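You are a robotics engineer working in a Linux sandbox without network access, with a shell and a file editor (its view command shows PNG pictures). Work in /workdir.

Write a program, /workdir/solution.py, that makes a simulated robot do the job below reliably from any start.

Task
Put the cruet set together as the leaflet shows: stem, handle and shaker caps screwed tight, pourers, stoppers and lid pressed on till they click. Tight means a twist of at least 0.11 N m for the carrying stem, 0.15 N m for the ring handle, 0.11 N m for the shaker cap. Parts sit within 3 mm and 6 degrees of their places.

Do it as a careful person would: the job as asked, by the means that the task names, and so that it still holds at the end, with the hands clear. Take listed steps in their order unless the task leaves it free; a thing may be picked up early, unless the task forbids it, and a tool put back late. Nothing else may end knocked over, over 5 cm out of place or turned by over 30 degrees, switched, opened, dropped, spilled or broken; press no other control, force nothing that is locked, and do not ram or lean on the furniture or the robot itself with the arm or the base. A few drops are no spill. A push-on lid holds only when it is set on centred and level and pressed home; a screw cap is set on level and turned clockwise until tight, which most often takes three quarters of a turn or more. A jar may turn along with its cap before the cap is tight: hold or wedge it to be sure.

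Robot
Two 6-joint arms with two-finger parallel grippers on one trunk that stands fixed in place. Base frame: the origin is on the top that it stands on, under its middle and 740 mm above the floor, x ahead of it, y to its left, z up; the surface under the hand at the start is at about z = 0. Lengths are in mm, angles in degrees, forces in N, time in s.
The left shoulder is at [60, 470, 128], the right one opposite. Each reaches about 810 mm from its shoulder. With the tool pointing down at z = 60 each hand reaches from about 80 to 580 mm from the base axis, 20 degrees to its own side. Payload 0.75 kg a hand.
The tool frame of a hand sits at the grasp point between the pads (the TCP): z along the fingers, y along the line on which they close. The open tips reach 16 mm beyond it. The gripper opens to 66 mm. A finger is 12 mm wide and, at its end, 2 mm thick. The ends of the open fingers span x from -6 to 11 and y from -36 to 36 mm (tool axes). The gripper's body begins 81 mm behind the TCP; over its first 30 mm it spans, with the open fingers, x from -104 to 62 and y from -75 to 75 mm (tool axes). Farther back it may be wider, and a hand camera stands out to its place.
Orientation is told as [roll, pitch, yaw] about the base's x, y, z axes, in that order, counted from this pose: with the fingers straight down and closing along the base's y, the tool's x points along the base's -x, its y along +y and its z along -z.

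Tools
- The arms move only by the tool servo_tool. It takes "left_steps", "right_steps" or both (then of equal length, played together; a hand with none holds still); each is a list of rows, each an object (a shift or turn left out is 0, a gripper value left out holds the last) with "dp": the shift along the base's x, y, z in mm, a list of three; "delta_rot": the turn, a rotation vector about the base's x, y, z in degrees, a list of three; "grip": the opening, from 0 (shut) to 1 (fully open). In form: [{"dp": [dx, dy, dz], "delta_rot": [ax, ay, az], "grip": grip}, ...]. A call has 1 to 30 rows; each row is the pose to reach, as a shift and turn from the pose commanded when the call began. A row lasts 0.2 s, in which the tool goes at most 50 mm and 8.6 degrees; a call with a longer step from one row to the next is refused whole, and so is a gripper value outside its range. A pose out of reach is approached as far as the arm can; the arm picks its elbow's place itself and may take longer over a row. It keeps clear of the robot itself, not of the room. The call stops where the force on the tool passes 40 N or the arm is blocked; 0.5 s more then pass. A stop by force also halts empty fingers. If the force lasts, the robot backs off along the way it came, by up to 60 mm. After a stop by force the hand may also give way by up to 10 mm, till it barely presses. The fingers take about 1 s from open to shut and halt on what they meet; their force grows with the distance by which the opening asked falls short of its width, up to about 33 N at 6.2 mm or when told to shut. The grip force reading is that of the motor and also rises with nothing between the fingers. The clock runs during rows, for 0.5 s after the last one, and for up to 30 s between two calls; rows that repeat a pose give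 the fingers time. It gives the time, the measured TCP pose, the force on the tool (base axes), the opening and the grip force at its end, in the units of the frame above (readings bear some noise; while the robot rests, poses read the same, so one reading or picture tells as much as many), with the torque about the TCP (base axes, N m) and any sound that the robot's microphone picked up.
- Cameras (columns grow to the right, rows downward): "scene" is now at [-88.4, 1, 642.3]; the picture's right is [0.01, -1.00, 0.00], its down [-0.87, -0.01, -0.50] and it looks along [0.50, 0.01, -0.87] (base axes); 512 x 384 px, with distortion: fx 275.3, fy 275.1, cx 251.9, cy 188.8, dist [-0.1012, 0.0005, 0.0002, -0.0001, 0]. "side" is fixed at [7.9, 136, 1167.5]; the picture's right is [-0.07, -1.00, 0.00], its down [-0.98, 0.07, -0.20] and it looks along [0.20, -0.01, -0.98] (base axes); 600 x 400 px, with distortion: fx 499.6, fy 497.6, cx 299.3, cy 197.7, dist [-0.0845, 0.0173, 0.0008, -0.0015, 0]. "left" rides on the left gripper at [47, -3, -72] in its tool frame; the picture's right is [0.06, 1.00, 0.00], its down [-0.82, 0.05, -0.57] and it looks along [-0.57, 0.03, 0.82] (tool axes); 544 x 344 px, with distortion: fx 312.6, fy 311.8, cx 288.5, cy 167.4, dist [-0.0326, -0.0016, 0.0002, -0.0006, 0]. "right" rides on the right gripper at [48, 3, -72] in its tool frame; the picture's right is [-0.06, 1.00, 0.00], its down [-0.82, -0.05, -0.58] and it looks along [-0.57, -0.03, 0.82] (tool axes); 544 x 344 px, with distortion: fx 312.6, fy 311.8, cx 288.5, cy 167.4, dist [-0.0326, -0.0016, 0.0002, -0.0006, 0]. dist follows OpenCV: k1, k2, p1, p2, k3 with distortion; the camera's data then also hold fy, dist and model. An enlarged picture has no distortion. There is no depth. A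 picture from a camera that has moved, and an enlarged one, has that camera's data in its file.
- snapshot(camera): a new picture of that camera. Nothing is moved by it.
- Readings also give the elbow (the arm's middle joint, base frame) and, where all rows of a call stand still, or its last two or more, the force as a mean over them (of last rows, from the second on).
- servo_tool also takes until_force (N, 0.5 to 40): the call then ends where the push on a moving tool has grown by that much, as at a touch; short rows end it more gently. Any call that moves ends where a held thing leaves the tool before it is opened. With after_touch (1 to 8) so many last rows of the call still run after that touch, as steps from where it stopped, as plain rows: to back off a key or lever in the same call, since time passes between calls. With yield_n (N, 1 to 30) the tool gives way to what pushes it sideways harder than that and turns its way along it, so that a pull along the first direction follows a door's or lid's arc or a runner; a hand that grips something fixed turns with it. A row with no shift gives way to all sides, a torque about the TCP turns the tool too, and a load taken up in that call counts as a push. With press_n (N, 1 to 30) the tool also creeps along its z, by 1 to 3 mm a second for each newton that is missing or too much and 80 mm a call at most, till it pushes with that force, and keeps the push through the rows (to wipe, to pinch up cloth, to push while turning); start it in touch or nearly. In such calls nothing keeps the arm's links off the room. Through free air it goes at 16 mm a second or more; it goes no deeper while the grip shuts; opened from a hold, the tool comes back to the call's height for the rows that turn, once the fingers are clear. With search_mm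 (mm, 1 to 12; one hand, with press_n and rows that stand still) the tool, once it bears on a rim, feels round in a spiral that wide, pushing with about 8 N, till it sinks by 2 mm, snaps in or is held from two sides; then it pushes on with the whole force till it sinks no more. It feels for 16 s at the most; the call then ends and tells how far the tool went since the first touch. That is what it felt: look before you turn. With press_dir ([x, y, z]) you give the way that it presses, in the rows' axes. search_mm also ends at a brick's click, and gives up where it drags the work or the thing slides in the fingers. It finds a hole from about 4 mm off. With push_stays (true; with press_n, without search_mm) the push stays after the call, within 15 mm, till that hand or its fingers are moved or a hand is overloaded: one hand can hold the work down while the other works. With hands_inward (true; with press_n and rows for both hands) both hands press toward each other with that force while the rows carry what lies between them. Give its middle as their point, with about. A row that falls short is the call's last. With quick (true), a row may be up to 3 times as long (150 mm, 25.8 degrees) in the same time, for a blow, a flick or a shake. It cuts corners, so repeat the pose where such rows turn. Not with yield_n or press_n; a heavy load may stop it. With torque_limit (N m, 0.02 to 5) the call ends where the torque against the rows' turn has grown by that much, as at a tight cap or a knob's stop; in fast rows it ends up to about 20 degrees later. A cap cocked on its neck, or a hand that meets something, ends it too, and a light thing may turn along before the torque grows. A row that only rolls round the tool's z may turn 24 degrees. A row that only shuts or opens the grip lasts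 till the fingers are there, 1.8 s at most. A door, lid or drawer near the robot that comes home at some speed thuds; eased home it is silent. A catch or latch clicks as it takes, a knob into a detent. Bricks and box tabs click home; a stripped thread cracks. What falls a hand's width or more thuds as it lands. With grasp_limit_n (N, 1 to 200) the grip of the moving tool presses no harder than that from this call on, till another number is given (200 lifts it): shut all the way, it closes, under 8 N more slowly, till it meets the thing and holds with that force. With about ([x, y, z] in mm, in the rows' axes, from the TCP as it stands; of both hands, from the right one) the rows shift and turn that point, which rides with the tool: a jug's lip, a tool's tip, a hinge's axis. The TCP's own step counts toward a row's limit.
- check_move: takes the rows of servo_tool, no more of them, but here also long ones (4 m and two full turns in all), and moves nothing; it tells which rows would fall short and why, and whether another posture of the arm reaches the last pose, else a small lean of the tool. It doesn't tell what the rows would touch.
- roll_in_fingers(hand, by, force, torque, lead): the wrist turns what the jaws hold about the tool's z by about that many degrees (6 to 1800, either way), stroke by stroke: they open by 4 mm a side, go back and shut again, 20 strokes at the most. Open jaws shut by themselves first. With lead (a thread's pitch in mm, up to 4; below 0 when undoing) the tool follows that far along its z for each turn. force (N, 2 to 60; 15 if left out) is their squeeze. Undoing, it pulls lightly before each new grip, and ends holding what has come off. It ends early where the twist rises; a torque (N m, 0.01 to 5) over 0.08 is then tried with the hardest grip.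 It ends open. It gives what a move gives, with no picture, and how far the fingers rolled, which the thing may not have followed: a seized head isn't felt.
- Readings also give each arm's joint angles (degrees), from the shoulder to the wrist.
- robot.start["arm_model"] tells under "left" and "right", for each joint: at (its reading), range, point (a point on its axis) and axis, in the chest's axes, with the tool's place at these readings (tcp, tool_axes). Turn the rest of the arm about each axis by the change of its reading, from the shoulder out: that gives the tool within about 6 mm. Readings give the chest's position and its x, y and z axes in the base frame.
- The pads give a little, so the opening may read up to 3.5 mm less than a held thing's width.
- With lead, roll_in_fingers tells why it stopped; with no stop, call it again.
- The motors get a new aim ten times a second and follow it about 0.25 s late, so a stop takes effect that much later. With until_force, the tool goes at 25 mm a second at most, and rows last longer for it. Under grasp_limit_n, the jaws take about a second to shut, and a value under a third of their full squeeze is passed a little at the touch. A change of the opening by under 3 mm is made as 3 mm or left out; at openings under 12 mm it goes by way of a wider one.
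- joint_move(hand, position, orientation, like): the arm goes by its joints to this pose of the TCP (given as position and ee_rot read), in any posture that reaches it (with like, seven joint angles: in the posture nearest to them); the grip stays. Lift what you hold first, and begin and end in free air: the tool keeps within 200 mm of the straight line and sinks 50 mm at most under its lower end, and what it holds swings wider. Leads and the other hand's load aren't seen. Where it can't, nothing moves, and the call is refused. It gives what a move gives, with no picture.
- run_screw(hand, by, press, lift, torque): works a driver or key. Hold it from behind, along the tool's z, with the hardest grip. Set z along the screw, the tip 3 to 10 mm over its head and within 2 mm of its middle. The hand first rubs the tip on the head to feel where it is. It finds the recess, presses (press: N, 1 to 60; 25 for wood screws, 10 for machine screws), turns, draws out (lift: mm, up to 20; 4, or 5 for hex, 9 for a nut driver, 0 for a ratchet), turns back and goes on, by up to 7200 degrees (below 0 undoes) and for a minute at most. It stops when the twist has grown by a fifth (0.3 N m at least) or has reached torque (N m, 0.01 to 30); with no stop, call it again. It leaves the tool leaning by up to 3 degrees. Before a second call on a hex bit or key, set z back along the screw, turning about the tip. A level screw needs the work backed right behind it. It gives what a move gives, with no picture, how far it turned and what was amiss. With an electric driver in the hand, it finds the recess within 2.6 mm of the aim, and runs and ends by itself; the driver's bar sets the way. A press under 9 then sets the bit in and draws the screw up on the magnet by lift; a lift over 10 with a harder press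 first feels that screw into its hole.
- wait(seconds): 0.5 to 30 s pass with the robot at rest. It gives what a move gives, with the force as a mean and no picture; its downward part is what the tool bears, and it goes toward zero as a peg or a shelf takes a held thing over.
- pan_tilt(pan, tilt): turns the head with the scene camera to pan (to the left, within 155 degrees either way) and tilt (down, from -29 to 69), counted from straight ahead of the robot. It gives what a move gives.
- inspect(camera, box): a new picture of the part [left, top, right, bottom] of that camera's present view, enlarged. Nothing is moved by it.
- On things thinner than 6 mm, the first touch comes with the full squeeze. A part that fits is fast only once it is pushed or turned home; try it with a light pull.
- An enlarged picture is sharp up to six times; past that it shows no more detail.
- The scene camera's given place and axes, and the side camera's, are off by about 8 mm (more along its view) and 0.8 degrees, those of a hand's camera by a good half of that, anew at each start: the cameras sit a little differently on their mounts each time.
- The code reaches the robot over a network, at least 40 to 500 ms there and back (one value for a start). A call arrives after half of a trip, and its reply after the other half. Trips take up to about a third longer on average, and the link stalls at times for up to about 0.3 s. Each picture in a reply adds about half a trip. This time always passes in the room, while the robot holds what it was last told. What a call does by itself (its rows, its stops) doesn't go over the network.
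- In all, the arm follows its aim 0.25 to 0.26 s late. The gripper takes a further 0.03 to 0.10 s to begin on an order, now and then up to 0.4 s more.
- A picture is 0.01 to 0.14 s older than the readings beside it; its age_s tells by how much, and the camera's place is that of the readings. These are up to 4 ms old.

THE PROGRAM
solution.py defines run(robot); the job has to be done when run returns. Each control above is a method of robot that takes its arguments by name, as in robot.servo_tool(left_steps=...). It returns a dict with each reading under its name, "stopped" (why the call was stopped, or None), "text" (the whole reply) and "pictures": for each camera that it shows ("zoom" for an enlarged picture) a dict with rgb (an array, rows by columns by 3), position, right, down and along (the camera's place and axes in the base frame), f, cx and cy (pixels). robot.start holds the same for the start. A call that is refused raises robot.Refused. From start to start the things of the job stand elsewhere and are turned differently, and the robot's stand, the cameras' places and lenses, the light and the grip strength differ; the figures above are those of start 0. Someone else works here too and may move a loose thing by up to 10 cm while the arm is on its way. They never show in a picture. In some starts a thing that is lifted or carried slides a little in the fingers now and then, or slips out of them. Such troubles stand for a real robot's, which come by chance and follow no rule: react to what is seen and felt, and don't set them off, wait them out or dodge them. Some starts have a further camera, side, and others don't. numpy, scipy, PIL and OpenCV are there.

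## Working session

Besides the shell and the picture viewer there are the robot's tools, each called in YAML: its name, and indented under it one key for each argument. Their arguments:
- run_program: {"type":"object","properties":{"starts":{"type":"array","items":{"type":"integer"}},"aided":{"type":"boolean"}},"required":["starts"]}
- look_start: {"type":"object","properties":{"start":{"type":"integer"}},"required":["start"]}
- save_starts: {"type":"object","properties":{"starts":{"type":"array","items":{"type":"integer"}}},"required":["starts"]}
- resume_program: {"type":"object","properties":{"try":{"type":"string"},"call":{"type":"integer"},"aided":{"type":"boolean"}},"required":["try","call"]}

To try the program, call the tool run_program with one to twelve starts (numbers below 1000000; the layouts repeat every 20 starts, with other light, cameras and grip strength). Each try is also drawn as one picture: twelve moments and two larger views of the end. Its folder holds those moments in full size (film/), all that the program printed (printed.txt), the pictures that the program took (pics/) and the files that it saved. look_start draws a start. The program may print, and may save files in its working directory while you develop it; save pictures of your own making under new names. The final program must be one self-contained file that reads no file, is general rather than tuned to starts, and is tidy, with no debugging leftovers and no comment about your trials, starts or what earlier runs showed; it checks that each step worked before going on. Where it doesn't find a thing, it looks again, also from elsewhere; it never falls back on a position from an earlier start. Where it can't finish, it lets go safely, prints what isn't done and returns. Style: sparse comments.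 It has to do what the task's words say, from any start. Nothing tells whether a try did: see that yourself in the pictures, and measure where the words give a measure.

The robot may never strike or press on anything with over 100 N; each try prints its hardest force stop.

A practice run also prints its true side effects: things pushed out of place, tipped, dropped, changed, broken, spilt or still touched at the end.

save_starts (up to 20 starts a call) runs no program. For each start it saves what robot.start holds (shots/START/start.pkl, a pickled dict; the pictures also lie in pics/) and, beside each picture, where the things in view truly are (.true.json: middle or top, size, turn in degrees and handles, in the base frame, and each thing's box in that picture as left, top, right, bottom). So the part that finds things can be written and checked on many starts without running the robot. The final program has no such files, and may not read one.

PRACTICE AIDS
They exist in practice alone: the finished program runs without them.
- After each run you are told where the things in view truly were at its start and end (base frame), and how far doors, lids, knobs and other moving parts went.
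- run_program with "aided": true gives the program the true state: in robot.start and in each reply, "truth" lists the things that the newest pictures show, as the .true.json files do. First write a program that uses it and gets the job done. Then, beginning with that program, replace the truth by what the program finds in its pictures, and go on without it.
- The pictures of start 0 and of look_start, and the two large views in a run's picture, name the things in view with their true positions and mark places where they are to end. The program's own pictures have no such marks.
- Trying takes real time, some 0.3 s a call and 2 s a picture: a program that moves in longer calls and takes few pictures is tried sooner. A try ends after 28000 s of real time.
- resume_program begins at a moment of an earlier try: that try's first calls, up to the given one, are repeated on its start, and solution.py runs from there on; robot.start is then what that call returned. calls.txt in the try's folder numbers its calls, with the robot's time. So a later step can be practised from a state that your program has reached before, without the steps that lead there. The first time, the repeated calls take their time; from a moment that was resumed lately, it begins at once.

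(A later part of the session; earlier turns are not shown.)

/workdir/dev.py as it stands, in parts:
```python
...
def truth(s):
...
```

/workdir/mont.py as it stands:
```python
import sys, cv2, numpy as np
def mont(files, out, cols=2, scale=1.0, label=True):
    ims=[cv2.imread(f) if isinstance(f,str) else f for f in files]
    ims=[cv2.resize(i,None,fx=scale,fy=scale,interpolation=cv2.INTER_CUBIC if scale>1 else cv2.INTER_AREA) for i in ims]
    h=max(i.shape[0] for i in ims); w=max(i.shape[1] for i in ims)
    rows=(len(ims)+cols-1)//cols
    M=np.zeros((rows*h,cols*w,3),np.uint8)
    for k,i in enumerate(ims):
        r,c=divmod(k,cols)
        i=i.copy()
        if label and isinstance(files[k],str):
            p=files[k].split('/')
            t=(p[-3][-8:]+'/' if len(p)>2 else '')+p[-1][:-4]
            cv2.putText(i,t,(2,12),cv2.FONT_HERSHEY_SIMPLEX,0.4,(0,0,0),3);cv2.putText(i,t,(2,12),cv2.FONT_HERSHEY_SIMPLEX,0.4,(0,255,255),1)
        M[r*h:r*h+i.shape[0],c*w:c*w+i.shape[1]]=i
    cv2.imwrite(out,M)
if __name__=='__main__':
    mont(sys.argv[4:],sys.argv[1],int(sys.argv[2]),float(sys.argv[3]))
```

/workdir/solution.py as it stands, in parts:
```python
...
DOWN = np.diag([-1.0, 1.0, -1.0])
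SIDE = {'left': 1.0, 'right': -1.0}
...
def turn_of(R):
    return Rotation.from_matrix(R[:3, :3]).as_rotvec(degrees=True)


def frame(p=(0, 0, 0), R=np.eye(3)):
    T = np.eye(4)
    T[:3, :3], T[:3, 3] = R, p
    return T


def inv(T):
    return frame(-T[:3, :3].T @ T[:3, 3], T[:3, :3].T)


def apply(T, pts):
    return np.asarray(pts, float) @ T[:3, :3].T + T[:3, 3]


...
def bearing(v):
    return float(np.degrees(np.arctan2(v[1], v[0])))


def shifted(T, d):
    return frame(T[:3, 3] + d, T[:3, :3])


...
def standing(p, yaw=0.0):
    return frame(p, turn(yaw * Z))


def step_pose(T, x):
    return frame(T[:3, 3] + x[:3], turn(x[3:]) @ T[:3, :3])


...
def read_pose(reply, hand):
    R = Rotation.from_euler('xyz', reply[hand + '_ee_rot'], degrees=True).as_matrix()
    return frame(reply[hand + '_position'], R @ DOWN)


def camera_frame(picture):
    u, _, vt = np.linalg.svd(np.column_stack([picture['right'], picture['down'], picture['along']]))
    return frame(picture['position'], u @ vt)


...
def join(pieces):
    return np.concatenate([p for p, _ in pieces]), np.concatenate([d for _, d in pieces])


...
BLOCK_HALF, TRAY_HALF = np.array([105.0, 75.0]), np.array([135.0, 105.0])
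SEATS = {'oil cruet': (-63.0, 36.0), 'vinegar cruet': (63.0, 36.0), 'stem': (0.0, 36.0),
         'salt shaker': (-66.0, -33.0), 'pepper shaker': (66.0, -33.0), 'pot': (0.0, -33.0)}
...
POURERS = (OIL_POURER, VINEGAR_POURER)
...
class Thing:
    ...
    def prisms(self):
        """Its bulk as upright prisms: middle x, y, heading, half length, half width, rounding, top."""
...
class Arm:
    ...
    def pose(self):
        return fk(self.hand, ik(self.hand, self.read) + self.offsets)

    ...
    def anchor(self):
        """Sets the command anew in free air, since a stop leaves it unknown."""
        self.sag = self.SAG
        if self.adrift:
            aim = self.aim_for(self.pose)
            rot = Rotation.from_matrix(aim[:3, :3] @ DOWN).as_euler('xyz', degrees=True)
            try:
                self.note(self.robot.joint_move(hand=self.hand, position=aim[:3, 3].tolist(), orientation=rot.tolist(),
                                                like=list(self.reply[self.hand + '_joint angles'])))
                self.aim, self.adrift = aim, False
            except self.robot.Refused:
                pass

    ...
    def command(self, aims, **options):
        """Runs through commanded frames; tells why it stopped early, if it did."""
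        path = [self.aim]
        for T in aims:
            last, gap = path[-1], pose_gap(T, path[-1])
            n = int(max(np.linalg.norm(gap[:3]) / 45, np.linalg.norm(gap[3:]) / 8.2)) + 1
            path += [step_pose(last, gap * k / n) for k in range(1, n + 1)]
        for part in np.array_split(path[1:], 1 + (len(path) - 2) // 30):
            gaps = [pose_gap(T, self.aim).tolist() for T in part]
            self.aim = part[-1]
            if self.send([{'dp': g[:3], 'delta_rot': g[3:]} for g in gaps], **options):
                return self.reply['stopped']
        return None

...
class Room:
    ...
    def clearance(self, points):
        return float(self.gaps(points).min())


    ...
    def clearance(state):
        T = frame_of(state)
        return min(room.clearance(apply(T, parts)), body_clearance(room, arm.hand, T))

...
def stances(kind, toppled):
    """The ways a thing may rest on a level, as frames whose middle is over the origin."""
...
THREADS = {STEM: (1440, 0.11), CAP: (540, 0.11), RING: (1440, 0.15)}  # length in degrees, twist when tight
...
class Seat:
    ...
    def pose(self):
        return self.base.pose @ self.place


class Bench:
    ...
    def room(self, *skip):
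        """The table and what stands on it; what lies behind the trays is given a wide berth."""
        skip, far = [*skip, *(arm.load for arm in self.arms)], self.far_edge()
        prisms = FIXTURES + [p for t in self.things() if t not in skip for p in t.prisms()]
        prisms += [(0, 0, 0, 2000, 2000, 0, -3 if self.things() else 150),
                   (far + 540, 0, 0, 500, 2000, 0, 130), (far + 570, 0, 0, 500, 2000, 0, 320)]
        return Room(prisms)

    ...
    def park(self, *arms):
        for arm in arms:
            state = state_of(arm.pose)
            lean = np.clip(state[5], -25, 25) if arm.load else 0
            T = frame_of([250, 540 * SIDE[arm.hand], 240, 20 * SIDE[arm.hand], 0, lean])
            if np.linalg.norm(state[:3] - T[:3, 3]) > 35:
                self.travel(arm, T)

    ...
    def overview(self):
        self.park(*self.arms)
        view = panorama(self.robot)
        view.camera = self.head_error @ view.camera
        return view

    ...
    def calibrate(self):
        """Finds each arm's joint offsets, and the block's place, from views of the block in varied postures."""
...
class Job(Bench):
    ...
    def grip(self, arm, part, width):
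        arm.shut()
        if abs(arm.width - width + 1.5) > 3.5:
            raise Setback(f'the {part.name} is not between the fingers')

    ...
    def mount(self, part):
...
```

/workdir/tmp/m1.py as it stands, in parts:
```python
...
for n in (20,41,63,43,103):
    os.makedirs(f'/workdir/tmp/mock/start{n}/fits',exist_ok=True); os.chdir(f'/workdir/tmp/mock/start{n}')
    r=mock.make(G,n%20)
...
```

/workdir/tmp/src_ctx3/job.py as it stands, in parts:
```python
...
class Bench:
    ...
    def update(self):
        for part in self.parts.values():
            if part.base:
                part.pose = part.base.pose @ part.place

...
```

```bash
            fit, poses = Fit(None, 0.0, 0), stances(thing.kind, False)
            if thing.pose is not None:
                fit = finder.judge(thing, thing.pose, 8, self.things())
                poses = [T for T in poses if thing is not self.block or T[:3, 0] @ thing.pose[:3, 0] > 0]
            if fit.share < 0.5:
                fit = max(fit, finder.locate(thing, poses, (50, -480), (520, 480)), key=lambda f: f.share)
            log('   survey', thing.name, round(fit.share, 2))
            if fit.share > 0.3:
                thing.pose = standing(view.on_level(view.project(fit.pose[:3, 3]), 0), bearing(fit.pose[:, 0]))
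                finder.accept(thing)
            elif thing is self.block:
                raise Setback('the block is not to be seen')
        self.move_block(self.block.pose)
        missing, held = [], [arm.load for arm in self.arms]
        for part in sorted(self.parts.values(), key=lambda p: (list(TINTS).index(p.tint), -p.kind.height)):
            if part not in held:
                fit = Fit(None, 0.0, 0) if part.pose is None else finder.judge(part, part.pose, 3, self.things())
                SHARES.append(f'{part.name[:3]}{part.name.split()[-1][:2]}={fit.share:.2f}')  # dev
                if fit.share < SEEN:
                    missing.append(part)
                    continue
                if not part.base:
                    part.pose = rested(part.kind, fit.pose)
                finder.accept(part)
        log('   survey', *SHARES); SHARES.clear()
        self.seek(finder, missing, (0, -560), (self.far_edge() + 30, 560))
        for cup, tray in zip(self.cups, self.trays):
            if tray.pose is not None:
                fit = finder.locate(cup, stances(CUP, False), tray.pose[:2, 3] - 90, tray.pose[:2, 3] + 90)
                cup.pose = rested(CUP, fit.pose) if fit.share > 0.55 else None
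                log('   survey cup', round(fit.share, 2), fit.pose is not None and apply(inv(tray.pose), fit.pose[:3, 3]))

    def seek(self, finder, missing, low, high):
        """Searches for parts between two corners: first for sure matches, then for doubtful and toppled ones."""
        for least in (SURE, SEEN + 0.05):
            for part in missing:
                if part not in finder.known and (least == SURE or not part.done):
                    fit = finder.locate(part, stances(part.kind, part.kind in TIPPY or least < SURE), low, high)
                    log('   seek', part.name, round(fit.share, 2), fit.pose is not None and (fit.pose[:3, 3], fit.pose[:3, 2]), TRUE(part, fit.pose))
                    if fit.share > least:
                        part.pose, part.base, part.done = rested(part.kind, fit.pose), None, False
                        finder.accept(part)

    def look_around(self, part):
        """Searches the table with the hands' cameras for a part that the head does not see."""
        for x, y in itertools.product((280, 140, 400), (260, -260, 80, -80, 420, -420)):
            arm, target = self.arms[y < 0], np.array([x, y, 0.0])
            T = lookout(self.room(), arm, target, 0, 20, 300)
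            if T is not None and arm.load is None:
                self.make_way(arm)
                self.travel(arm, T)
                arm.open_to(66)
                finder = Finder(arm.view(padded(target[None], 130)))
                for thing in self.things():
                    finder.accept(thing)
                self.seek(finder, [part], target[:2] - 130, target[:2] + 130)
                if part.pose is not None:
                    return
        part.not_at.clear()
        raise Setback(f'the {part.name} is not to be found')

    def calibrate(self):
        """Finds each arm's joint offsets, and the block's place, from views of the block in varied postures."""
        seen, guess, x = [], self.block.pose, np.zeros(15)

        def block_at(x):
            return step_pose(guess, np.r_[x[12:14], 0, 0, 0, x[14]])

        def misfit(x):
            out = [x[:12] / np.tile([1, 0.7, 0.7, 2.5, 2, 3], 2), x[12:] / [8, 8, 1.5]]
            for k, q, camera, pose, weight in seen:
                truly = fk(self.arms[k].hand, q + x[6 * k:6 * k + 6]) @ self.arms[k].mount
                out.append(weight @ pose_gap(camera @ inv(truly) @ block_at(x), pose))
            return np.concatenate(out)

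        for k, arm in enumerate(self.arms):
            arm.find_mount()
            arm.open_to(66)
            for posture in ((0, 0, 290), (-70, -20, 260), (-140, 15, 270), (0, -35, 240), (70, 10, 260), (140, 25, 290)):
                T = lookout(self.room(), arm, apply(self.block.pose, BLOCK_TOP * Z), *posture)
                if T is None:
                    continue
                self.travel(arm, T)
                view = arm.view(padded(apply(self.block.pose, BLOCK.points), 25))
                fit = refine([view], BLOCK.shapes, self.block.pose, belief(20, 3), search=35)
                fit = refine([view], BLOCK.shapes, self.block.pose, belief(20, 3), start=fit.pose)
                if fit.share > SURE and fit.count > 80:
                    spread = np.linalg.inv(fit.information + 1e-6 * np.eye(6)) + np.diag([0.25] * 3 + [0.02] * 3)
                    seen.append((k, ik(arm.hand, arm.read), view.camera, fit.pose,
                                 np.linalg.inv(np.linalg.cholesky(spread))))
                    x = optimize.least_squares(misfit, x, loss='soft_l1', f_scale=1.5).x
                    self.arms[0].offsets, self.arms[1].offsets = x[:6], x[6:12]
                    self.block.pose = block_at(x)
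            self.park(arm)
            if sum(entry[0] == k for entry in seen) < 3:
                raise Setback(f'the {arm.hand} camera has too few views of the block')
        log('CALIBRATED', len(seen), x, np.abs(misfit(x)).max(), TRUE(self.block))

    def prepare(self):
        """Finds the things, and brings the arms and the head camera into agreement about them."""
        self.robot.pan_tilt(pan=0, tilt=60)
        view = self.overview()
        self.survey(view)
        before = refine([view], BLOCK.shapes, self.block.pose, belief(12, [1, 1, 8])).pose
        self.calibrate()
        view = self.overview()
        after = refine([view], BLOCK.shapes, before, belief(12, [1, 1, 8]))
        if after.share < 0.5 or np.linalg.norm(view.project(after.pose[:3, 3]) - view.project(before[:3, 3])) > 2:
            raise Setback('the block was moved while the arms were being calibrated')
        change = self.block.pose @ inv(after.pose)
        self.head_error, view.camera = change @ self.head_error, change @ view.camera
        for thing in (*self.trays, *self.parts.values()):
            thing.pose = None
        self.survey(view)
        first, second = self.parts['salt cap'], self.parts['pepper cap']
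        if first.pose is not None and second.pose is not None:
            salt, pepper = (self.parts[name].pose for name in ('salt shaker', 'pepper shaker'))
            if salt is not None and pepper is not None and (first.pose - second.pose)[:3, 3] @ (salt - pepper)[:3, 3] < 0:
                first.pose, second.pose = second.pose, first.pose

    def examine(self, arm, thing, search=10.0, about=None, others=()):
        """Fits a thing that is not in the hand to a new picture, from its pose and from any others given."""
        kind, screen = thing.kind, screens(thing, thing.pose, self.things())
        view = arm.view(padded(apply(thing.pose, kind.points), search + 3))
        options = []
        for T in (thing.pose, *others):
            pivot = (apply(T, kind.height / 2 * Z) if about is None else about) - T[:3, 3]
            prior = belief([6, 6, 1.5], [0.5, 0.5, 8] if T[2, 2] > 0.9 else [3, 3, 15], pivot=pivot)
            fit = refine([view], kind.shapes, T, prior, screen, search)
            options.append((-fit.share, T, prior, fit.pose))
        _, T, prior, start = cheapest(options)
        if others: log('   options', [(round(-o[0], 2), round(bearing(o[3][:, 2])) if o[3][2, 2] < .9 else 'up') for o in sorted(options, key=lambda o: o[0])[:7]])  # dev
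        return refine([view], kind.shapes, T, prior, screen, start=start)

    def examine_load(self, arm):
        """Fits the held thing to a new picture; it may have slid or swung between the pads."""
        part = arm.load
        view = arm.view(padded(apply(part.pose, part.kind.points), 8))
        tool = arm.pose
        T = tool @ arm.in_hand
        prior = belief([3, 0.4, 3], [0.8, 4, 1.5], tool[:3, :3], apply(tool, PAD) - T[:3, 3])
        fit = refine([view], part.kind.shapes, T, prior, search=7)
        fit = refine([view], part.kind.shapes, T, prior, start=fit.pose)
        if fit.share > SEEN:
            arm.in_hand, part.pose = inv(tool) @ fit.pose, fit.pose

    def sight(self, arm, thing, point, search=7.0):
        """Where a point of the set truly is, as a frame; the whole set is then taken to be shifted alike."""
        fit = self.examine(arm, thing, search, about=apply(thing.pose, point))
        if fit.share < SEEN:
            raise Setback(f'the {thing.name} is not where it was seen')
        found = standing(apply(fit.pose, point), bearing(fit.pose[:, 0]))
        T = shifted(self.block.pose, (found[:3, 3] - apply(thing.pose, point)) * [1, 1, 0])
        self.move_block(spun(T, bearing((inv(T) @ found)[:, 0]), found[:3, 3]) if thing is self.block else T)
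        return found


# ---------------------------------------------------------------- the job

class Job(Bench):

    def __init__(self, robot):
        super().__init__(robot)
        self.chance, self.setbacks = np.random.default_rng(1), 0
        self.origin = None

    def whim(self):
        """A cost at random, so that a step which has failed is tried another way."""
        return self.chance.uniform(0, 3 * self.setbacks)

    def best_take(self, room, arm, part, lean):
        kind, options = part.kind, []
        for spin, cost in grip_spins(kind, part.pose):
            T = part.pose @ grasp(kind, spin, lean)
            cost += awkwardness(room, arm.hand, T, kind.width + 2 * PLAY, way_out(kind, part.pose, T))
            options.append((cost + self.whim(), T))
        return cheapest(options)

    def best_put(self, room, arm, part, in_hand):
        """The best tool frame for bringing a held part home; the ring would rather lie along the block."""
        kind, seat, options = part.kind, part.seat, []
        for spin in range(0, 360, 90 if kind is SHAKER else 15):
            pose = seat.pose @ standing([0, 0, 0], spin)
            T = pose @ inv(in_hand)
            cost = awkwardness(room, arm.hand, T, kind.width + 2 * PLAY, way_out(kind, pose, T), (seat.depth + 24) * Z)
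            options.append((cost + self.whim() + 6 * (kind is RING and spin % 180 > 0), T))
        return cheapest(options)

    def choose(self, part):
        """The arm and the tool frame with which a part is best taken, with a view to setting it down.

        A lean below zero brings the camera low, where it judges distance badly.
        """
        if part.upright:
            leans = [((lean / (15 if lean > 0 else 12)) ** 2, lean) for lean in range(-50, 55, 5)]
        else:
            leans = [(((lean - 68) / 15) ** 2 + 6 * (s < 0), s * lean) for lean in range(45, 110, 6) for s in (-1, 1)]
        room, best = self.room(part), (np.inf, None, None)
        for (cost, lean), arm in itertools.product(sorted(leans), self.arms):
            if cost < best[0] and fits_in_hand(part.kind, lean):
                first, take = self.best_take(room, arm, part, lean)
                if cost + first < best[0]:
                    second, put = self.best_put(room, arm, part, inv(take) @ part.pose)
                    if cost + first + second < best[0]: PLAN[:] = [lean, cost, first, second, state_of(take), state_of(put)]  # dev
                    best = cheapest([best, (cost + first + second, arm, take)])
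        if best[1] is None:
            raise Setback(f'neither arm can bring the {part.name} to its place')
        log('CHOOSE', part.name, best[1].hand, *[np.round(v, 1) for v in PLAN])
        return best[1:]

    def descend(self, arm, part, take, opening):
        """Brings the open fingers from above a part to either side of it."""
        out = way_out(part.kind, part.pose, take)
        arm.open_to(opening)
        above = shifted(take, out - 8 * unit(out))
        arm.settle(above, PAD, within=1.2)
        if np.linalg.norm(out) > 45:
            arm.glide(above, shifted(take, 8 * unit(out)), stride=12)
            above = shifted(take, 6 * unit(out))
            arm.settle(above, PAD, within=0.9)
        arm.glide(above, take, stride=7)

    def grip(self, arm, part, width):
        arm.shut()
        if abs(arm.width - width + 1.5) > 3.5:
            raise Setback(f'the {part.name} is not between the fingers')

    def let_go(self, arm, part, opening):
        """Opens the fingers and draws them clear."""
        here, arm.load = arm.pose, None
        arm.open_to(opening)
        arm.glide(here, shifted(here, way_out(part.kind, part.pose, here)), stride=10)

    def fetch(self, part):
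        """Looks at a part from close by and picks it up; returns the arm that holds it."""
        kind = part.kind
        for _ in range(3):
            (arm, take), planned = self.choose(part), part.pose
            self.make_way(arm)
            self.travel(arm, shifted(take, way_out(kind, planned, take)))
            arm.open_to(min(kind.width + 30, 66))
            spot = np.r_[part.middle[:2], ground(part.middle[None], self.things())]
            unsure = kind in TIPPY or not part.upright
            fit = self.examine(arm, part, others=[shifted(T, spot) for T in stances(kind, True)] if unsure else ())
            if fit.share < SEEN:
                part.not_at.append(spot)
                part.pose = None
                raise Setback(f'the {part.name} is not where it was seen')
            part.pose = rested(kind, fit.pose)
            if part.upright and not kind.period:
                part.pose = standing(part.pose[:3, 3], bearing(planned[:, 0]))
            log('   found', pose_gap(part.pose, planned), TRUE(part))
            if np.abs(pose_gap(part.pose, planned) / [12, 12, 12, 15, 15, 15]).max() < 1:
                break
        else:
            raise Setback(f'the {part.name} cannot be made out')
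        take = part.pose @ inv(planned) @ take
        self.descend(arm, part, take, kind.width + 2 * PLAY)
        self.grip(arm, part, kind.width)
        in_hand = inv(arm.pose) @ part.pose
        in_hand[1, 3] -= apply(in_hand, kind.grip_height * Z)[1]
        self.origin, part.turned, part.snapped = part.pose, 0.0, False
        arm.load, arm.in_hand = part, in_hand
        part.not_at.clear()
        self.examine_load(arm)
        arm.glide(take, shifted(take, 30 * Z), stride=6)
        return arm

    def put_back(self, arm):
        part = arm.load
        self.examine_load(arm)
        put = self.origin @ inv(arm.in_hand)
        self.make_way(arm)
        self.travel(arm, shifted(put, 30 * Z))
        arm.settle(shifted(put, 20 * Z), arm.in_hand[:3, 3])
        arm.glide(shifted(put, 20 * Z), shifted(put, -1.5 * Z))
        self.let_go(arm, part, part.kind.width + 2 * PLAY)

    def seating(self, arm, goal, like):
        """The tool frame near the given one that brings the held part to a goal."""
        spin = bearing((inv(goal) @ like @ arm.in_hand)[:, 0])
        if arm.load.kind is SHAKER:
            spin = 90 * round(spin / 90)
        return goal @ standing([0, 0, 0], spin) @ inv(arm.in_hand)

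    def insert(self, arm):
        """Carries the held part over its seat and feels it into the mouth."""
        part, seat = arm.load, arm.load.seat
        self.examine_load(arm)
        cost, put = self.best_put(self.room(), arm, part, arm.in_hand)
        if cost == np.inf:
            self.put_back(arm)
            raise Setback(f'the {part.name} cannot be set down as it is held')
        self.make_way(arm)
        self.travel(arm, shifted(put, (seat.depth + 24) * Z))
        arm.heard.clear()
        for k in range(12):
            if k % 4 == 0:
                self.examine_load(arm)
                goal = self.sight(arm, seat.base, seat.place[:3, 3])
            else:
                self.examine_load(arm)
            put, across = self.seating(arm, goal, put), put[:3, 1]
            swing = np.radians(137.5 * k)
            nudge = 0.75 * np.sqrt(k) * (np.cos(swing) * np.cross(Z, across) + 0.6 * np.sin(swing) * across)
            above, below = (shifted(put, nudge + (seat.depth + dz) * Z) for dz in (4, -7))
            arm.settle(above, arm.in_hand[:3, 3])
            log('   above', k, nudge[:2], part.pose[:3, 3] - goal[:3, 3])
            arm.glide(above, below, stride=3)
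            log('   peck', k, part.pose[:3, 3] - goal[:3, 3], 'mouth', seat.depth, 'across', across)
            if part.pose[2, 3] < goal[2, 3] + seat.depth - 3:
                break
            arm.glide(below, shifted(above, (20 if k % 4 == 3 else 8) * Z))
        else:
            raise Setback(f'the {part.name} does not go into its place')
        arm.glide(below, shifted(put, nudge - 2 * Z), stride=3)
        log('   seated', part.name, 'pecks', k + 1, part.pose[:3, 3] - goal[:3, 3], part.pose[:3, 2])
        part.base = seat.base
        part.place = seat.place @ standing([0, 0, 0], bearing((inv(seat.pose) @ part.pose)[:, 0]))
        part.place[2, 3] += np.clip(part.pose[2, 3] - goal[2, 3], 0, seat.depth - 3) * (part.kind in (*THREADS, *PUSH_FITS))
        self.let_go(arm, part, part.kind.width + 2 * PLAY)
        part.snapped = bool(arm.heard & {'snap', 'click'})
        self.move_block(self.block.pose)
        fit = self.examine(arm, part, search=5)
        off = fit.pose[:3, 3] - goal[:3, 3]
        log('   placed', part.name, round(fit.share, 2), off, TRUE(part, fit.pose), TRUE(seat.base))
        if fit.share > SEEN and (np.hypot(off[0], off[1]) > 5 or off[2] > max(seat.depth / 2, 8)):
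            part.pose, part.base = rested(part.kind, fit.pose), None
            raise Setback(f'the {part.name} does not sit in its place')
        if fit.share < SEEN:
            raise Setback(f'the {part.name} is not where it was put')

    def swing(self, room, arm, part, hold, lean):
        """The widest range of headings, from high to low, through which a hand can turn on a part."""
        upright = standing(part.pose[:3, 3])
        best, run = [], []
        for heading in bearing(upright[:3, 3] - shoulder(arm.hand)) + np.arange(150, -151, -10):
            T = upright @ grasp(hold, heading, lean)
            free = (strain(arm.hand, shifted(T, 12 * Z)) < 6 and body_clearance(room, arm.hand, T) > 9
                    and room.clearance(apply(T, finger_points(self.gape(part)))) > 2.5)
            run = run + [heading] if free else []
            best = max(best, run, key=len)
        return (best[0], best[-1]) if best else (0, 0)

    def gape(self, part):
        return 62 if part.kind is RING else part.kind.width + 2 * PLAY

    def plan_turning(self, part):
        """The arm, its lean, its range of headings for each hold, and the tool frame by which it comes and goes.

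        The ring is held by its foot; where that leaves less than a half turn, across its hoop in between.
        """
        room, kind, best = self.room(part), part.kind, (np.inf,)
        for lean, arm in itertools.product((0, -8, 8, -15, 15, -22, 22, -29), self.arms):
            cost = (lean / 10) ** 2 + np.linalg.norm(part.middle - shoulder(arm.hand)) / 200 + self.whim()
            if cost > best[0] or not fits_in_hand(kind, lean):
                continue
            ranges = {kind: self.swing(room, arm, part, kind, lean)}
            (high, low), least = ranges[kind], 40
            width = high - low
            if kind is RING and width < 200:
                top, bottom = ranges[HOOP] = self.swing(room, arm, part, HOOP, lean)
                width, least = min(high - bottom, top - low, top - bottom + 20) - 20, 80
            if width < least:
                continue
            doors = [standing(part.pose[:3, 3]) @ grasp(kind, heading, lean + more)
                     for heading in np.arange(low, high + 1, 20) for more in (0, -10, -20) if fits_in_hand(kind, lean + more)]
            entry, door = cheapest([(awkwardness(room, arm.hand, T, self.gape(part), way_out(kind, part.pose, T))
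                                     + ((state_of(T)[5] - lean) / 12) ** 2, T) for T in doors])
            best = cheapest([best, (cost + 400 / width + entry / 3, arm, lean, ranges, door)])
        if best[0] == np.inf:
            raise Setback(f'neither hand has room to turn the {part.name}')
        log('SCREW', part.name, round(best[0], 1), best[1].hand, best[2], np.round(list(best[3].values())).tolist(), state_of(best[4]))
        return best[1:]

    def screw(self, part):
        """Turns a part in strokes, and in small steps toward the thread's end, till its twist has risen enough."""
        kind, (thread, tight) = part.kind, THREADS[part.kind]
        arm, lean, ranges, door = self.plan_turning(part)

        def tool(height, heading, lean):
            R = turn(heading * Z) @ turn(lean * Y) @ DOWN
            return frame(part.pose[:3, 3] + height * Z - R @ PAD, R)

        def look():
            found = self.sight(arm, part, kind.grip_height * Z)
            part.place = part.place @ standing([0, 0, 0], bearing((inv(part.pose) @ found)[:, 0]) * (kind is RING))
            self.move_block(self.block.pose)
            log('   look', found[:3, 3] - kind.grip_height * Z, round(bearing(found[:, 0])), TRUE(part), TRUE(self.block))

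        def shift_to(goal):
            arm.open_to(self.gape(part))
            arm.anchor()
            if arm.play([tool(*(here + (goal - here) * k)) for k in np.linspace(0, 1, 2 + int(max(abs(goal - here)) / 8))]):
                raise Setback(f'the {arm.hand} hand was stopped')
            return goal

        def stroke_from(hold):
            high, low = ranges[hold]
            start = high - (high - bearing(part.pose[:, 0]) - 90 * (hold is HOOP)) % 180 if kind is RING else high
            return low - start, hold, start

        middle, (heading, _, tilt) = np.mean(ranges[kind]), state_of(door)[3:]
        here = entry = np.array([kind.grip_height, middle + wrap(heading - middle), tilt])
        self.make_way(arm)
        self.travel(arm, shifted(door, way_out(kind, part.pose, door)))
        arm.open_to(min(self.gape(part) + 20, 66))
        look()
        self.descend(arm, part, tool(*here), self.gape(part))
        arm.heard.clear()
        felt, wary, limit = [], False, max(thread, part.turned) + 400
        while part.turned < limit and not part.done and 'crack' not in arm.heard:
            room_left, hold, start = cheapest(map(stroke_from, ranges))
            if room_left > -10:
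                break
            here = shift_to(np.array([hold.grip_height, start, lean]))
            look()
            if np.linalg.norm(apply(arm.pose, PAD) - apply(tool(*here), PAD)) > 1.5:
                arm.settle(tool(*here), PAD, within=1.2)
            self.grip(arm, part, hold.width)
            while here[1] > ranges[hold][1] + 4 and part.turned < limit and not part.done:
                free = 0 if wary else thread - 70 - part.turned
                step = min(here[1] - ranges[hold][1], max(min(free, 100), 6))
                headings = np.linspace(here[1], here[1] - step, 2 + int(step / 7.5))[1:]
                stop = arm.command([arm.aim_for(tool(here[0], h, lean), force=3) for h in headings], torque_limit=0.3)
                gone = step - wrap(state_of(arm.pose)[3] - headings[-1]) if stop else step
                here, part.turned = here - [0, gone, 0], part.turned + gone
                part.place = part.place @ standing([0, 0, 0], -gone)
                part.place[2, 3] = part.seat.place[2, 3] + 4 * max(0, 1 - part.turned / thread)
                self.move_block(self.block.pose)
                felt.append(arm.twist)
                if len(felt) > 8:
                    rise = np.array(felt[-5:]) - np.percentile(felt, 30) - tight
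                    part.done = min(rise[-2:]) > 0.06 and rise[-1] > 0.12 or rise.mean() > 0.04 or rise[-1] > 0.25
                log('   stroke', round(gone), round(part.turned), 'twist', round(arm.twist, 2), apply(arm.pose, PAD) - apply(tool(*here), PAD), stop or '')
                if stop:
                    wary = True
                    break
        here = shift_to(entry)
        self.let_go(arm, part, self.gape(part))
        look()
        if not part.done:
            raise Setback(f'the {part.name} does not get tight')

    def press(self, part):
        """Presses a part home with the fingertips, harder and harder till it snaps in."""
        kind = part.kind
        top, opening = (23.3, 13) if kind in POURERS else (kind.height, 0)
        room, rise, best = self.room(part), (kind.height - top + 24) * Z, (np.inf,)
        for lean, arm in itertools.product((0, -5, 5, -10, 10, -15, 15, -20, 20, -25, 25), self.arms):
            for spin in range(0, 360, 15) if (lean / 6) ** 2 < best[0] else ():
                R = turn(spin * Z) @ turn(lean * Y) @ DOWN
                cost = awkwardness(room, arm.hand, frame(apply(part.pose, top * Z) - R @ NAIL, R), opening, rise)
                best = cheapest([best, (cost + (lean / 6) ** 2 + self.whim(), arm, R)])
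        if best[0] == np.inf:
            raise Setback(f'neither hand can press on the {part.name}')
        _, arm, R = best
        log('PRESS', part.name, round(best[0], 1), arm.hand, state_of(frame(R=R))[3:])
        self.make_way(arm)
        self.travel(arm, frame(apply(part.pose, top * Z) - R @ NAIL + rise, R))
        arm.open_to(kind.width + 20)
        T = frame(self.sight(arm, part, top * Z)[:3, 3] - R @ NAIL, R)
        arm.open_to(opening)
        above = shifted(T, rise - 19 * Z)
        arm.settle(above, NAIL)
        arm.heard.clear()
        arm.glide(above, T)
        for force in range(5, 60, 5):
            stop = arm.command([arm.aim_for(T, force - less) for less in (3, 1.5, 0)])
            log('   press', force, pose_gap(arm.pose, T), arm.reply[arm.hand + '_contact_force'], stop or '', arm.heard or '')
            if stop or arm.heard:
                break
        if not stop:
            arm.command([arm.aim_for(T, force * share) for share in (0.6, 0.3, 0)])
        arm.glide(T, shifted(T, rise), stride=8)
        if not arm.heard & {'snap', 'click'}:
            raise Setback(f'the {part.name} has not clicked')
        part.snapped, part.place[2, 3] = True, part.seat.place[2, 3]

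    def mount(self, part):
        self.survey(self.overview())
        if part.pose is None:
            self.look_around(part)
        if not part.base:
            self.insert(next((arm for arm in self.arms if arm.load), None) or self.fetch(part))
        if part.kind in THREADS:
            self.screw(part)
        if part.kind in PUSH_FITS and not part.snapped:
            self.press(part)
        part.done = True

    def withdraw(self, keep):
        """Takes the hands up and out of the way; what they hold is put back unless it is to be kept."""
        for arm in self.arms:
            if arm.load:
                arm.shut()
            elif arm.width < 56 and arm.reply[arm.hand + '_grip_force'] > 5:
                arm.open_to(arm.width + 2 * PLAY + 1)
            arm.anchor()
            here = arm.pose
            ways = [rise * Z for rise in (70, 45, 20) if strain(arm.hand, shifted(here, rise * Z)) < np.inf]
            if ways and self.room().clearance(apply(here, finger_points(arm.width)) - 20 * Z) < 25:
                arm.glide(here, shifted(here, ways[0]), stride=10)
            if arm.load and not keep:
                self.put_back(arm)
        self.park(*self.arms)

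    def persist(self, step, *arguments):
        """Tries a step several times; tells whether it worked."""
        for self.setbacks in range(7):
            try:
                if self.setbacks:
                    self.withdraw(keep=self.setbacks % 3 > 0)
                step(*arguments)
                return True
            except (Setback, self.robot.Refused) as setback:
                print(f'Setback: {setback}')
                log('SETBACK', setback)
        return False

    def assemble(self):
        """Mounts the parts in their order, till a last look finds them all in place."""
        for _ in range(2 * len(self.parts)):
            if all(part.done for part in self.parts.values()):
                self.persist(lambda: self.survey(self.overview()))
            part = next((part for part in self.parts.values() if not part.done), None)
            if part: checkpoint(self, part.name.replace(' ', '_'))  # dev
            if part is None or not self.persist(self.mount, part):
                return


def run(robot):
    job = Job(robot)
    if job.persist(job.prepare):
        job.assemble()
    job.persist(job.withdraw, False)
    undone = [name for name, part in job.parts.items() if not part.done]
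    print('Not done: ' + ', '.join(undone) if undone else 'The cruet set is put together.')
E
cat > src/devhook.py <<'E'


# ---------------------------------------------------------------- development only
import pickle, os, time, sys, traceback
np.set_printoptions(precision=1, suppress=True, linewidth=250)
_trace = open('trace.txt', 'w')
def log(*a):
    print(*a, file=_trace, flush=True)
SHARES, PLAN, SPY = [], [], [None]
def _things(tr):
    tr = tr['things'] if isinstance(tr, dict) else tr
    if tr and isinstance(tr[0], list): tr = tr[0]
    return [t for t in tr or [] if 'size' in t]
class Spy:
    def __init__(s, robot):
        s.r = robot; s.n = 0; s.start = robot.start; s.Refused = robot.Refused; s.truth = {}; s.t = 0
        s.learn(robot.start.get('truth'))
        if not s.start.get('pictures') or 'scene' not in s.start['pictures']:
            s.start = dict(s.start, pictures=pickle.load(open(RESUME[0] + '/lenses.pkl', 'rb')))
        pickle.dump({k: dict(v, rgb=np.zeros(v['rgb'].shape[:2] + (0,), np.uint8)) for k, v in s.start['pictures'].items()}, open('lenses.pkl', 'wb'))
    def learn(s, tr):
        new = {}
        for t in _things(tr): new.setdefault(t['name'], []).append(dict(t, n=s.n))
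        for k, v in new.items():
            old = [t for t in s.truth.get(k, []) if k == 'shaker cap' and len(v) < 2 and t['n'] > s.n - 7 and t['centre'] != v[0]['centre']]
            s.truth[k] = v + old[:1]
    def __getattr__(s, name):
        f = getattr(s.r, name)
        def call(**kw):
            s.n += 1
            r = f(**kw)
            s.learn(r.get('truth')); s.t = r.get('t', s.t)
            if name not in ('inspect', 'snapshot'):
                h = kw.get('hand') or ('left' if 'left_steps' in kw else 'right')
                rows = kw.get(h + '_steps', [{}])
                o = {k: v for k, v in kw.items() if 'steps' not in k and k not in ('like', 'position', 'orientation', 'hand', 'grasp_limit_n')}
                last = {k: np.round(v, 1).tolist() for k, v in rows[-1].items()}
                if h + '_position' in r:
                    log(f"#{s.n} t={r['t']} {name} {h} n={len(rows)} {list(last.values())} {o or ''} -> p={r[h+'_position']} r={r[h+'_ee_rot']} F={r[h+'_contact_force']} M={r[h+'_torque']} w={r[h+'_width']} g={r[h+'_grip_force']}", 'STOP' if r['stopped'] else '')
                extra = [l for l in r['text'].split('\n') if l and not l.startswith(('left_', 'right_', 't:', 'chest', 'head pan', 'truth')) and 'joints allow' not in l]
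                if extra: log('     TEXT', ' | '.join(extra)[:400])
            return r
        return call
_refine = refine
_count = [0]
os.makedirs('fits', exist_ok=True)
def _kinds(shapes): return [k for k, g in globals().items() if isinstance(g, Kind) and g.shapes is shapes]
def _jpg(rgb, q=95): return cv2.imencode('.jpg', rgb, [cv2.IMWRITE_JPEG_QUALITY, q, cv2.IMWRITE_JPEG_SAMPLING_FACTOR, cv2.IMWRITE_JPEG_SAMPLING_FACTOR_444])[1]
def refine(views, shapes, guess, prior, others=(), search=0.0, start=None):
    f = _refine(views, shapes, guess, prior, others, search, start)
    if not search and start is not None:
        _count[0] += 1
        v = views[0]
        pickle.dump(dict(jpg=_jpg(v.rgb), f=v.f, centre=v.centre, camera=v.camera, covered=cv2.imencode('.png', v.covered)[1], kind=_kinds(shapes), guess=guess, prior=prior, pose=f.pose, share=f.share,
                         others=[(_kinds(o)[0], T) for o, T in others]), open(f'fits/{_count[0]:03d}.pkl', 'wb'))
        log(f'   fit {_count[0]} {_kinds(shapes)[0]} call {SPY[0].n} share {f.share:.2f} n {f.count} moved', pose_gap(f.pose, guess), 'at', f.pose[:3, 3])
    return f
_survey = Bench.survey
def survey(self, view):
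    t0 = time.process_time()
    try: _survey(self, view)
    finally:
        pickle.dump(dict(jpg=_jpg(view.rgb, 90), f=view.f, centre=view.centre, camera=view.camera, covered=cv2.imencode('.png', view.covered)[1], truth=SPY[0].truth,
                         things=[(t.name, _kinds(t.kind.shapes)[0], t.pose) for t in self.things()]), open(f'fits/s{SPY[0].n:04d}.pkl', 'wb'))
        bad = [(t.name, TRUE(t)) for t in self.things() if t.kind is not TRAY and ERROR(t) > 5]
        log('SURVEY call', SPY[0].n, 't', SPY[0].t, f'cpu {time.process_time() - t0:.1f}', 'unknown', [n for n, p in self.parts.items() if p.pose is None], 'off', bad)
Bench.survey = survey
ALIAS = {'stem': 'carrying stem', 'pot': 'toothpick pot', 'lid': 'toothpick lid', 'ring': 'ring handle', 'block': 'cruet block', 'salt cap': 'shaker cap', 'pepper cap': 'shaker cap'}
def _true(thing, T):
    T = thing.pose if T is None else T
    c = SPY[0].truth.get(ALIAS.get(thing.name, thing.name))
    if not c or T is None: return None, None
    mid = apply(T, (23 if thing.kind is BLOCK else thing.kind.height / 2) * Z)
    t = min(c, key=lambda t: np.linalg.norm(mid - t['centre']))
    return t, mid - t['centre']
def ERROR(thing):
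    t, e = _true(thing, None)
    return np.linalg.norm(e) if t else 0
def TRUE(thing, T=None):
    t, e = _true(thing, T)
    return f"<{thing.name} {t['centre'][0]:.0f},{t['centre'][1]:.0f} z{t['foot_top_z'][0]:.0f}-{t['foot_top_z'][1]:.0f} y{t['yaw']:.0f} t{t['tilt']} err {e}{' old' * (t['n'] < SPY[0].n - 7)}>" if t else ''
def checkpoint(job, tag):
    name = lambda t: t and t.name
    S = dict(arms=[(a.offsets, a.mount, a.nominal, a.in_hand, name(a.load), a.aim, a.sag, a.adrift) for a in job.arms], flat=[t.pose for t in (job.block, *job.trays, *job.cups)], head=job.head_error,
             parts={n: (p.pose, name(p.base), p.place, p.turned, p.snapped, p.done) for n, p in job.parts.items()}, n=SPY[0].n)
    pickle.dump(S, open(f'cp_{tag}.pkl', 'wb')); log('CHECKPOINT', tag, 'call', SPY[0].n, 't', SPY[0].t)
def restore(robot, path):
    job = Job(robot); S = pickle.load(open(path, 'rb')); get = lambda n: n and job.parts.get(n, job.block)
    robot.n = S['n']; job.head_error = S['head']
    for t, T in zip((job.block, *job.trays, *job.cups), S['flat']): t.pose = T
    for n, s in S['parts'].items(): p = job.parts[n]; p.pose, p.base, p.place, p.turned, p.snapped, p.done = s[0], get(s[1]), *s[2:]
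    for a, s in zip(job.arms, S['arms']): a.offsets, a.mount, a.nominal, a.in_hand = s[:4]; a.load = get(s[4]); a.aim, a.sag, a.adrift = s[5:]
    return job
RESUME = []
_run = run
def run(robot):
    robot = SPY[0] = Spy(robot)
    try:
        if RESUME:
            job = restore(robot, f'{RESUME[0]}/cp_{RESUME[1]}.pkl')
            for n in RESUME[2:]: job.persist(job.mount, job.parts[n])
            if not RESUME[2:]: job.assemble()
            job.persist(job.withdraw, False)
        else: _run(robot)
    except Exception:
        log(traceback.format_exc()); raise
    log('END t', robot.t, 'cpu', time.process_time())
E
cat > build.py <<'E'
import sys,re
mods=['kin','fit','model','arm','plan','see','job']
code=''.join(open(f'/workdir/src/{m}.py').read() for m in mods)
if len(sys.argv)==1:
    code=''.join(l for l in code.splitlines(True) if not re.match(r'\s*log\(',l) and not l.rstrip().endswith('# dev'))
for extra in sys.argv[1:]: code+=open(extra).read()
compile(code,'solution.py','exec')
open('/workdir/solution.py','w').write(code)
print(len(code.split('\n')),'lines')
E
python3 build.py; python3 build.py src/devhook.py; df -h /workdir | tail -1; du -sh runs
```

```text
1728 lines
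1856 lines
/dev/vda        252G  2.0G   80G   3% /
467M	runs
```

```bash
cd /workdir; cat > mock.py <<'E'
"""Kinematic stand-in for the robot: tests planning and flow without pictures."""
import pickle, json, numpy as np, os, time, traceback
from dev import truth
def make(G, s, seed=None):
    globals().update({k: v for k, v in G.items() if not k.startswith('_') and k not in ('truth',)})
    rng = np.random.default_rng(seed or 0)
    class R:
        class Refused(Exception): pass
        def __init__(r):
            r.start = pickle.load(open(f'/workdir/shots/{s}/start.pkl', 'rb'))
            r.T = {h: read_pose(r.start, h) for h in SIDE}; r.w = {h: 66. for h in SIDE}; r.t = 0; r.calls = 0; r.pics = 0
            r.C = {h: inv(r.T[h]) @ camera_frame(r.start['pictures'][h]) for h in SIDE}; r.want = 20; r.job = None; r.part = None
        def reply(r):
            d = {'stopped': None, 'text': 'heard: snap' if r.part and not r.job.arms[0].load and not r.job.arms[1].load and min(r.w.values()) < 14 else '', 't': round(r.t, 1)}
            tw = 0.5 if r.part and r.part.kind in THREADS and r.part.turned > THREADS[r.part.kind][0] else 0.1
            for h in SIDE:
                d.update({h + '_position': r.T[h][:3, 3].round(2).tolist(), h + '_ee_rot': Rotation.from_matrix(r.T[h][:3, :3] @ DOWN).as_euler('xyz', degrees=True).round(2).tolist(),
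                          h + '_width': r.w[h], h + '_contact_force': [0, 0, 0], h + '_torque': [0, 0, tw], h + '_grip_force': 0, h + '_joint angles': [0] * 7})
            return d
        def pan_tilt(r, **kw): return r.reply()
        def servo_tool(r, **kw):
            r.calls += 1
            for h in SIDE:
                rows = kw.get(h + '_steps')
                if not rows: continue
                assert len(rows) <= 30
                T0 = prev = r.T[h]; w0 = r.w[h]
                for row in rows:
                    T = step_pose(T0, np.r_[row.get('dp', [0, 0, 0]), row.get('delta_rot', [0, 0, 0])])
                    assert np.linalg.norm(T[:3, 3] - prev[:3, 3]) < 50 and np.linalg.norm(turn_of(T @ inv(prev))) < 8.6, 'row too long'
                    prev = T; r.t += .2
                    if 'grip' in row: r.w[h] = row['grip'] * 66 if row['grip'] else r.want * (len(rows) > 1)
                r.T[h] = prev; r.t += .5
            return r.reply()
        def joint_move(r, hand, position, orientation, like):
            r.T[hand] = frame(position, Rotation.from_euler('xyz', orientation, degrees=True).as_matrix() @ DOWN); r.t += 1
            return r.reply()
        def inspect(r, camera, box):
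            r.pics += 1
            p = dict(r.start['pictures'][camera])
            if camera in SIDE:
                C = r.T[camera] @ r.C[camera]; p.update(position=C[:3, 3], right=C[:3, 0], down=C[:3, 1], along=C[:3, 2])
            return {'pictures': {'zoom': p}, 'stopped': None, 'text': ''}
    G['refine'] = lambda views, shapes, guess, prior, others=(), search=0., start=None: G['Fit'](guess, 1., 200, np.eye(6) * 10)
    G['Arm'].SAG = np.zeros(6); G['Arm'].GIVE = np.zeros(6)
    robot = R(); grip = G.setdefault('_grip', Job.grip); mount = G.setdefault('_mount', Job.mount)
    def wrapped(job, arm, part, width):
        robot.want = width - 1.5; return grip(job, arm, part, width)
    Job.grip = wrapped
    def mounted(job, part):
        robot.part = part; return mount(job, part)
    Job.mount = mounted
    Job.overview = lambda job: (job.park(*job.arms), setattr(robot, 'pics', robot.pics + 6))
    Job.survey = lambda job, view: None
    def prepare(job):
        robot.job = job; job.overview()
        names = {'carrying stem': 'stem', 'toothpick pot': 'pot', 'toothpick lid': 'lid', 'ring handle': 'ring'}; lying = []
        for t in truth(s):
            c = np.array(t['centre'], float); n = names.get(t['name'], t['name'])
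            if n == 'cruet block': job.block.pose = standing([*c[:2], 0], t['yaw'] if seed is None else rng.uniform(0, 360))
            if n == 'shaker cap': n = 'salt cap' if c[1] > 0 else 'pepper cap'
            if n in job.parts:
                p = job.parts[n]; p.pose = standing([*c[:2], 5 if p.kind in POURERS else 4], t['yaw'])
                if t['tilt'] > 20: lying.append(p)
        for k, (names, d) in enumerate(((('stem', 'pot', 'salt shaker', 'oil cruet'), (1.5, 4.5)), (('ring', 'lid', 'pepper shaker', 'vinegar cruet'), (2, -3)))):
            c = np.mean([job.parts[n].pose[:2, 3] for n in names], axis=0) + d
            job.trays[k].pose = standing([*c, 0], bearing(job.parts[names[2]].pose[:, 0]) + 90)
            job.cups[k].pose = job.trays[k].pose @ frame([-5, 60 - 120 * k, 4])
        for p in lying:
            spot = np.r_[p.pose[:2, 3], 4]; room = job.room(p, *job.trays, *[q for q in lying if q.upright])
            room.prisms = room.prisms[room.prisms[:, 6] > 0]
            opts = [shifted(T, spot) for T in stances(p.kind, True)[1:]]
            p.pose = max(opts, key=lambda T: min(room.clearance(apply(T, p.kind.points)), 1) + rng.uniform(0, .5))
        job.calibrate()
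    Job.prepare = prepare
    return robot
def load(path='/workdir/solution.py'):
    G = {}
    os.makedirs('/workdir/tmp/mock', exist_ok=True); os.chdir('/workdir/tmp/mock')
    exec(compile(open(path).read(), path, 'exec'), G)
    return G
def trial(s, seed=None, show=3.5):
    G = load(); r = make(G, s, seed); lines = []; G['log'] = lambda *a: lines.append(a); G['checkpoint'] = lambda *a: 0; G['print'] = lambda *a: 0
    t0 = time.process_time()
    try: G['run'](r)
    except Exception: print(traceback.format_exc()[-900:])
    out = []
    for a in lines:
        if a[0] == 'CHOOSE' and sum(a[4:7]) > show: out.append(f'{a[1]}({a[2][0]},{a[3]:.0f}) {a[4]:.0f}+{a[5]:.0f}+{a[6]:.0f}')
        if a[0] == 'SCREW' and (a[4] or a[2] > 7): out.append(f'SCREW {a[1]} {a[2]} {a[3][0]} lean {a[4]} {[int(h - l) for h, l in a[5]]}')
        if a[0] == 'PRESS' and a[2] > show: out.append(f'PRESS {a[1]} {a[2]} {a[4][2]:.0f}')
        if a[0] == 'SETBACK': out.append(f'!!{a[1]}')
    print(s, seed, f't={r.t:.0f} calls={r.calls} pics={r.pics} cpu={time.process_time() - t0:.0f}', '; '.join(out), flush=True)
E
(echo "import mock
for s in range(0,20,2): mock.trial(s,show=8)" | python3 - > tmp/o1.txt 2>&1 &) ; echo "import mock
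for s in range(1,20,2): mock.trial(s,show=8)" | timeout 550 python3 - > tmp/o2.txt 2>&1; sleep 15; cat tmp/o1.txt tmp/o2.txt | cut -c1-700
```

```text
0 None t=573 calls=266 pics=172 cpu=18 salt shaker(l,30) 4+0+6; !!the left arm finds no free way; !!the left arm finds no free way; !!the left arm finds no free way; salt shaker(l,30) 4+1+11; !!the left arm finds no free way; !!the left arm finds no free way; !!the left arm finds no free way; salt shaker(l,30) 4+0+9; !!the left arm finds no free way
2 None t=981 calls=477 pics=228 cpu=11 oil pourer(l,45) 2+29+1; vinegar stopper(r,93) 3+4+3; SCREW salt cap 5.9 l lean -8 [170]; SCREW pepper cap 5.7 r lean 8 [150]
4 None t=960 calls=487 pics=234 cpu=8 SCREW salt cap 5.4 l lean -8 [170]; SCREW pepper cap 5.4 r lean -8 [170]; ring(r,15) 1+5+2; SCREW ring 8.6 r lean -15 [160, 120]
6 None t=933 calls=460 pics=227 cpu=8 SCREW salt cap 5.6 l lean -8 [160]; SCREW pepper cap 5.1 r lean -8 [170]
8 None t=965 calls=468 pics=233 cpu=17 vinegar stopper(r,93) 3+3+3; !!the right arm finds no free way; SCREW salt cap 5.4 r lean 8 [170]; SCREW pepper cap 5.1 r lean 8 [180]
10 None t=964 calls=462 pics=227 cpu=12 vinegar stopper(r,-81) 7+0+2; SCREW salt cap 5.2 l lean -8 [170]; SCREW pepper cap 5.1 r lean -8 [170]
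12 None t=926 calls=455 pics=226 cpu=8 SCREW salt cap 5.3 l lean -8 [170]; SCREW pepper cap 4.9 r lean -8 [200]
14 None t=981 calls=470 pics=240 cpu=18 vinegar pourer(r,63) 0+13+0; !!the left arm finds no free way; salt shaker(l,30) 4+0+6; !!the left arm finds no free way; SCREW salt cap 5.4 r lean -8 [160]; SCREW pepper cap 5.3 r lean -8 [170]
16 None t=1068 calls=523 pics=292 cpu=33 oil stopper(l,87) 2+98+1; vinegar stopper(r,-81) 7+0+2; salt shaker(l,-30) 6+0+5; !!the left arm finds no free way; !!the left arm finds no free way; !!the left arm finds no free way; salt shaker(l,-30) 6+2+6; !!the left arm finds no free way; !!the left arm finds no free way; !!the left arm finds no free way; salt shaker(l,-35) 8+1+13; SCREW salt cap 5.3 r lean -8 [160]; SCREW pepper cap 5.3 r lean -8 [170]; !!the right arm finds no free way; !!the right arm finds no free way; !!the right arm finds no free way
1 None t=932 calls=457 pics=226 cpu=8 vinegar stopper(r,-81) 7+0+2; SCREW salt cap 5.5 l lean -8 [170]; SCREW pepper cap 4.8 r lean -8 [200]
3 None t=971 calls=467 pics=226 cpu=11 vinegar pourer(r,63) 0+13+0; vinegar stopper(r,-81) 7+0+2; SCREW salt cap 5.0 l lean -8 [170]; SCREW pepper cap 5.1 r lean -8 [180]
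5 None t=585 calls=273 pics=175 cpu=29 !!the left arm finds no free way; !!the left arm finds no free way; !!the left arm finds no free way; salt shaker(l,35) 5+0+4; !!the left arm finds no free way; !!the left arm finds no free way; !!the left arm finds no free way; salt shaker(l,40) 7+1+8; !!the left arm finds no free way; !!the left arm finds no free way; !!the left arm finds no free way; !!the left arm finds no free way; !!the left arm finds no free way; !!the left arm finds no free way; !!the left arm finds no free way; !!the left arm finds no free way; !!the left arm finds no free way; !!the left arm finds no free way; !!the left arm finds no free way; !!the left arm finds no free way;
7 None t=929 calls=455 pics=226 cpu=8 vinegar stopper(r,81) 1+4+4; SCREW salt cap 5.6 l lean -8 [170]; SCREW pepper cap 4.7 r lean -8 [200]
9 None t=930 calls=454 pics=226 cpu=15 vinegar pourer(r,-75) 6+3+0; salt shaker(l,-25) 4+1+13; SCREW salt cap 5.2 r lean -8 [170]; SCREW pepper cap 5.5 r lean -8 [170]
11 None t=957 calls=470 pics=228 cpu=8 vinegar stopper(r,-81) 7+0+2; SCREW salt cap 5.4 l lean -8 [170]; SCREW pepper cap 5.1 r lean -8 [170]
13 None t=913 calls=454 pics=233 cpu=11 oil pourer(l,45) 2+46+1; vinegar stopper(r,-87) 8+0+4; SCREW salt cap 5.6 r lean -8 [170]; SCREW pepper cap 5.3 r lean -8 [200]; !!the left arm finds no free way; ring(r,25) 3+5+2
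15 None t=963 calls=462 pics=231 cpu=11 oil pourer(l,-75) 6+7+1; pepper shaker(l,-50) 17+1+0; SCREW salt cap 6.0 l lean -8 [150]; !!the left arm finds no free way; SCREW pepper cap 6.7 l lean -8 [210]
17 None t=925 calls=460 pics=227 cpu=8 SCREW salt cap 5.8 l lean -8 [160]; SCREW pepper cap 5.1 r lean -8 [180]
19 None t=929 calls=456 pics=226 cpu=8 SCREW salt cap 5.5 l lean -8 [170]; SCREW pepper cap 4.7 r lean -8 [200]
```

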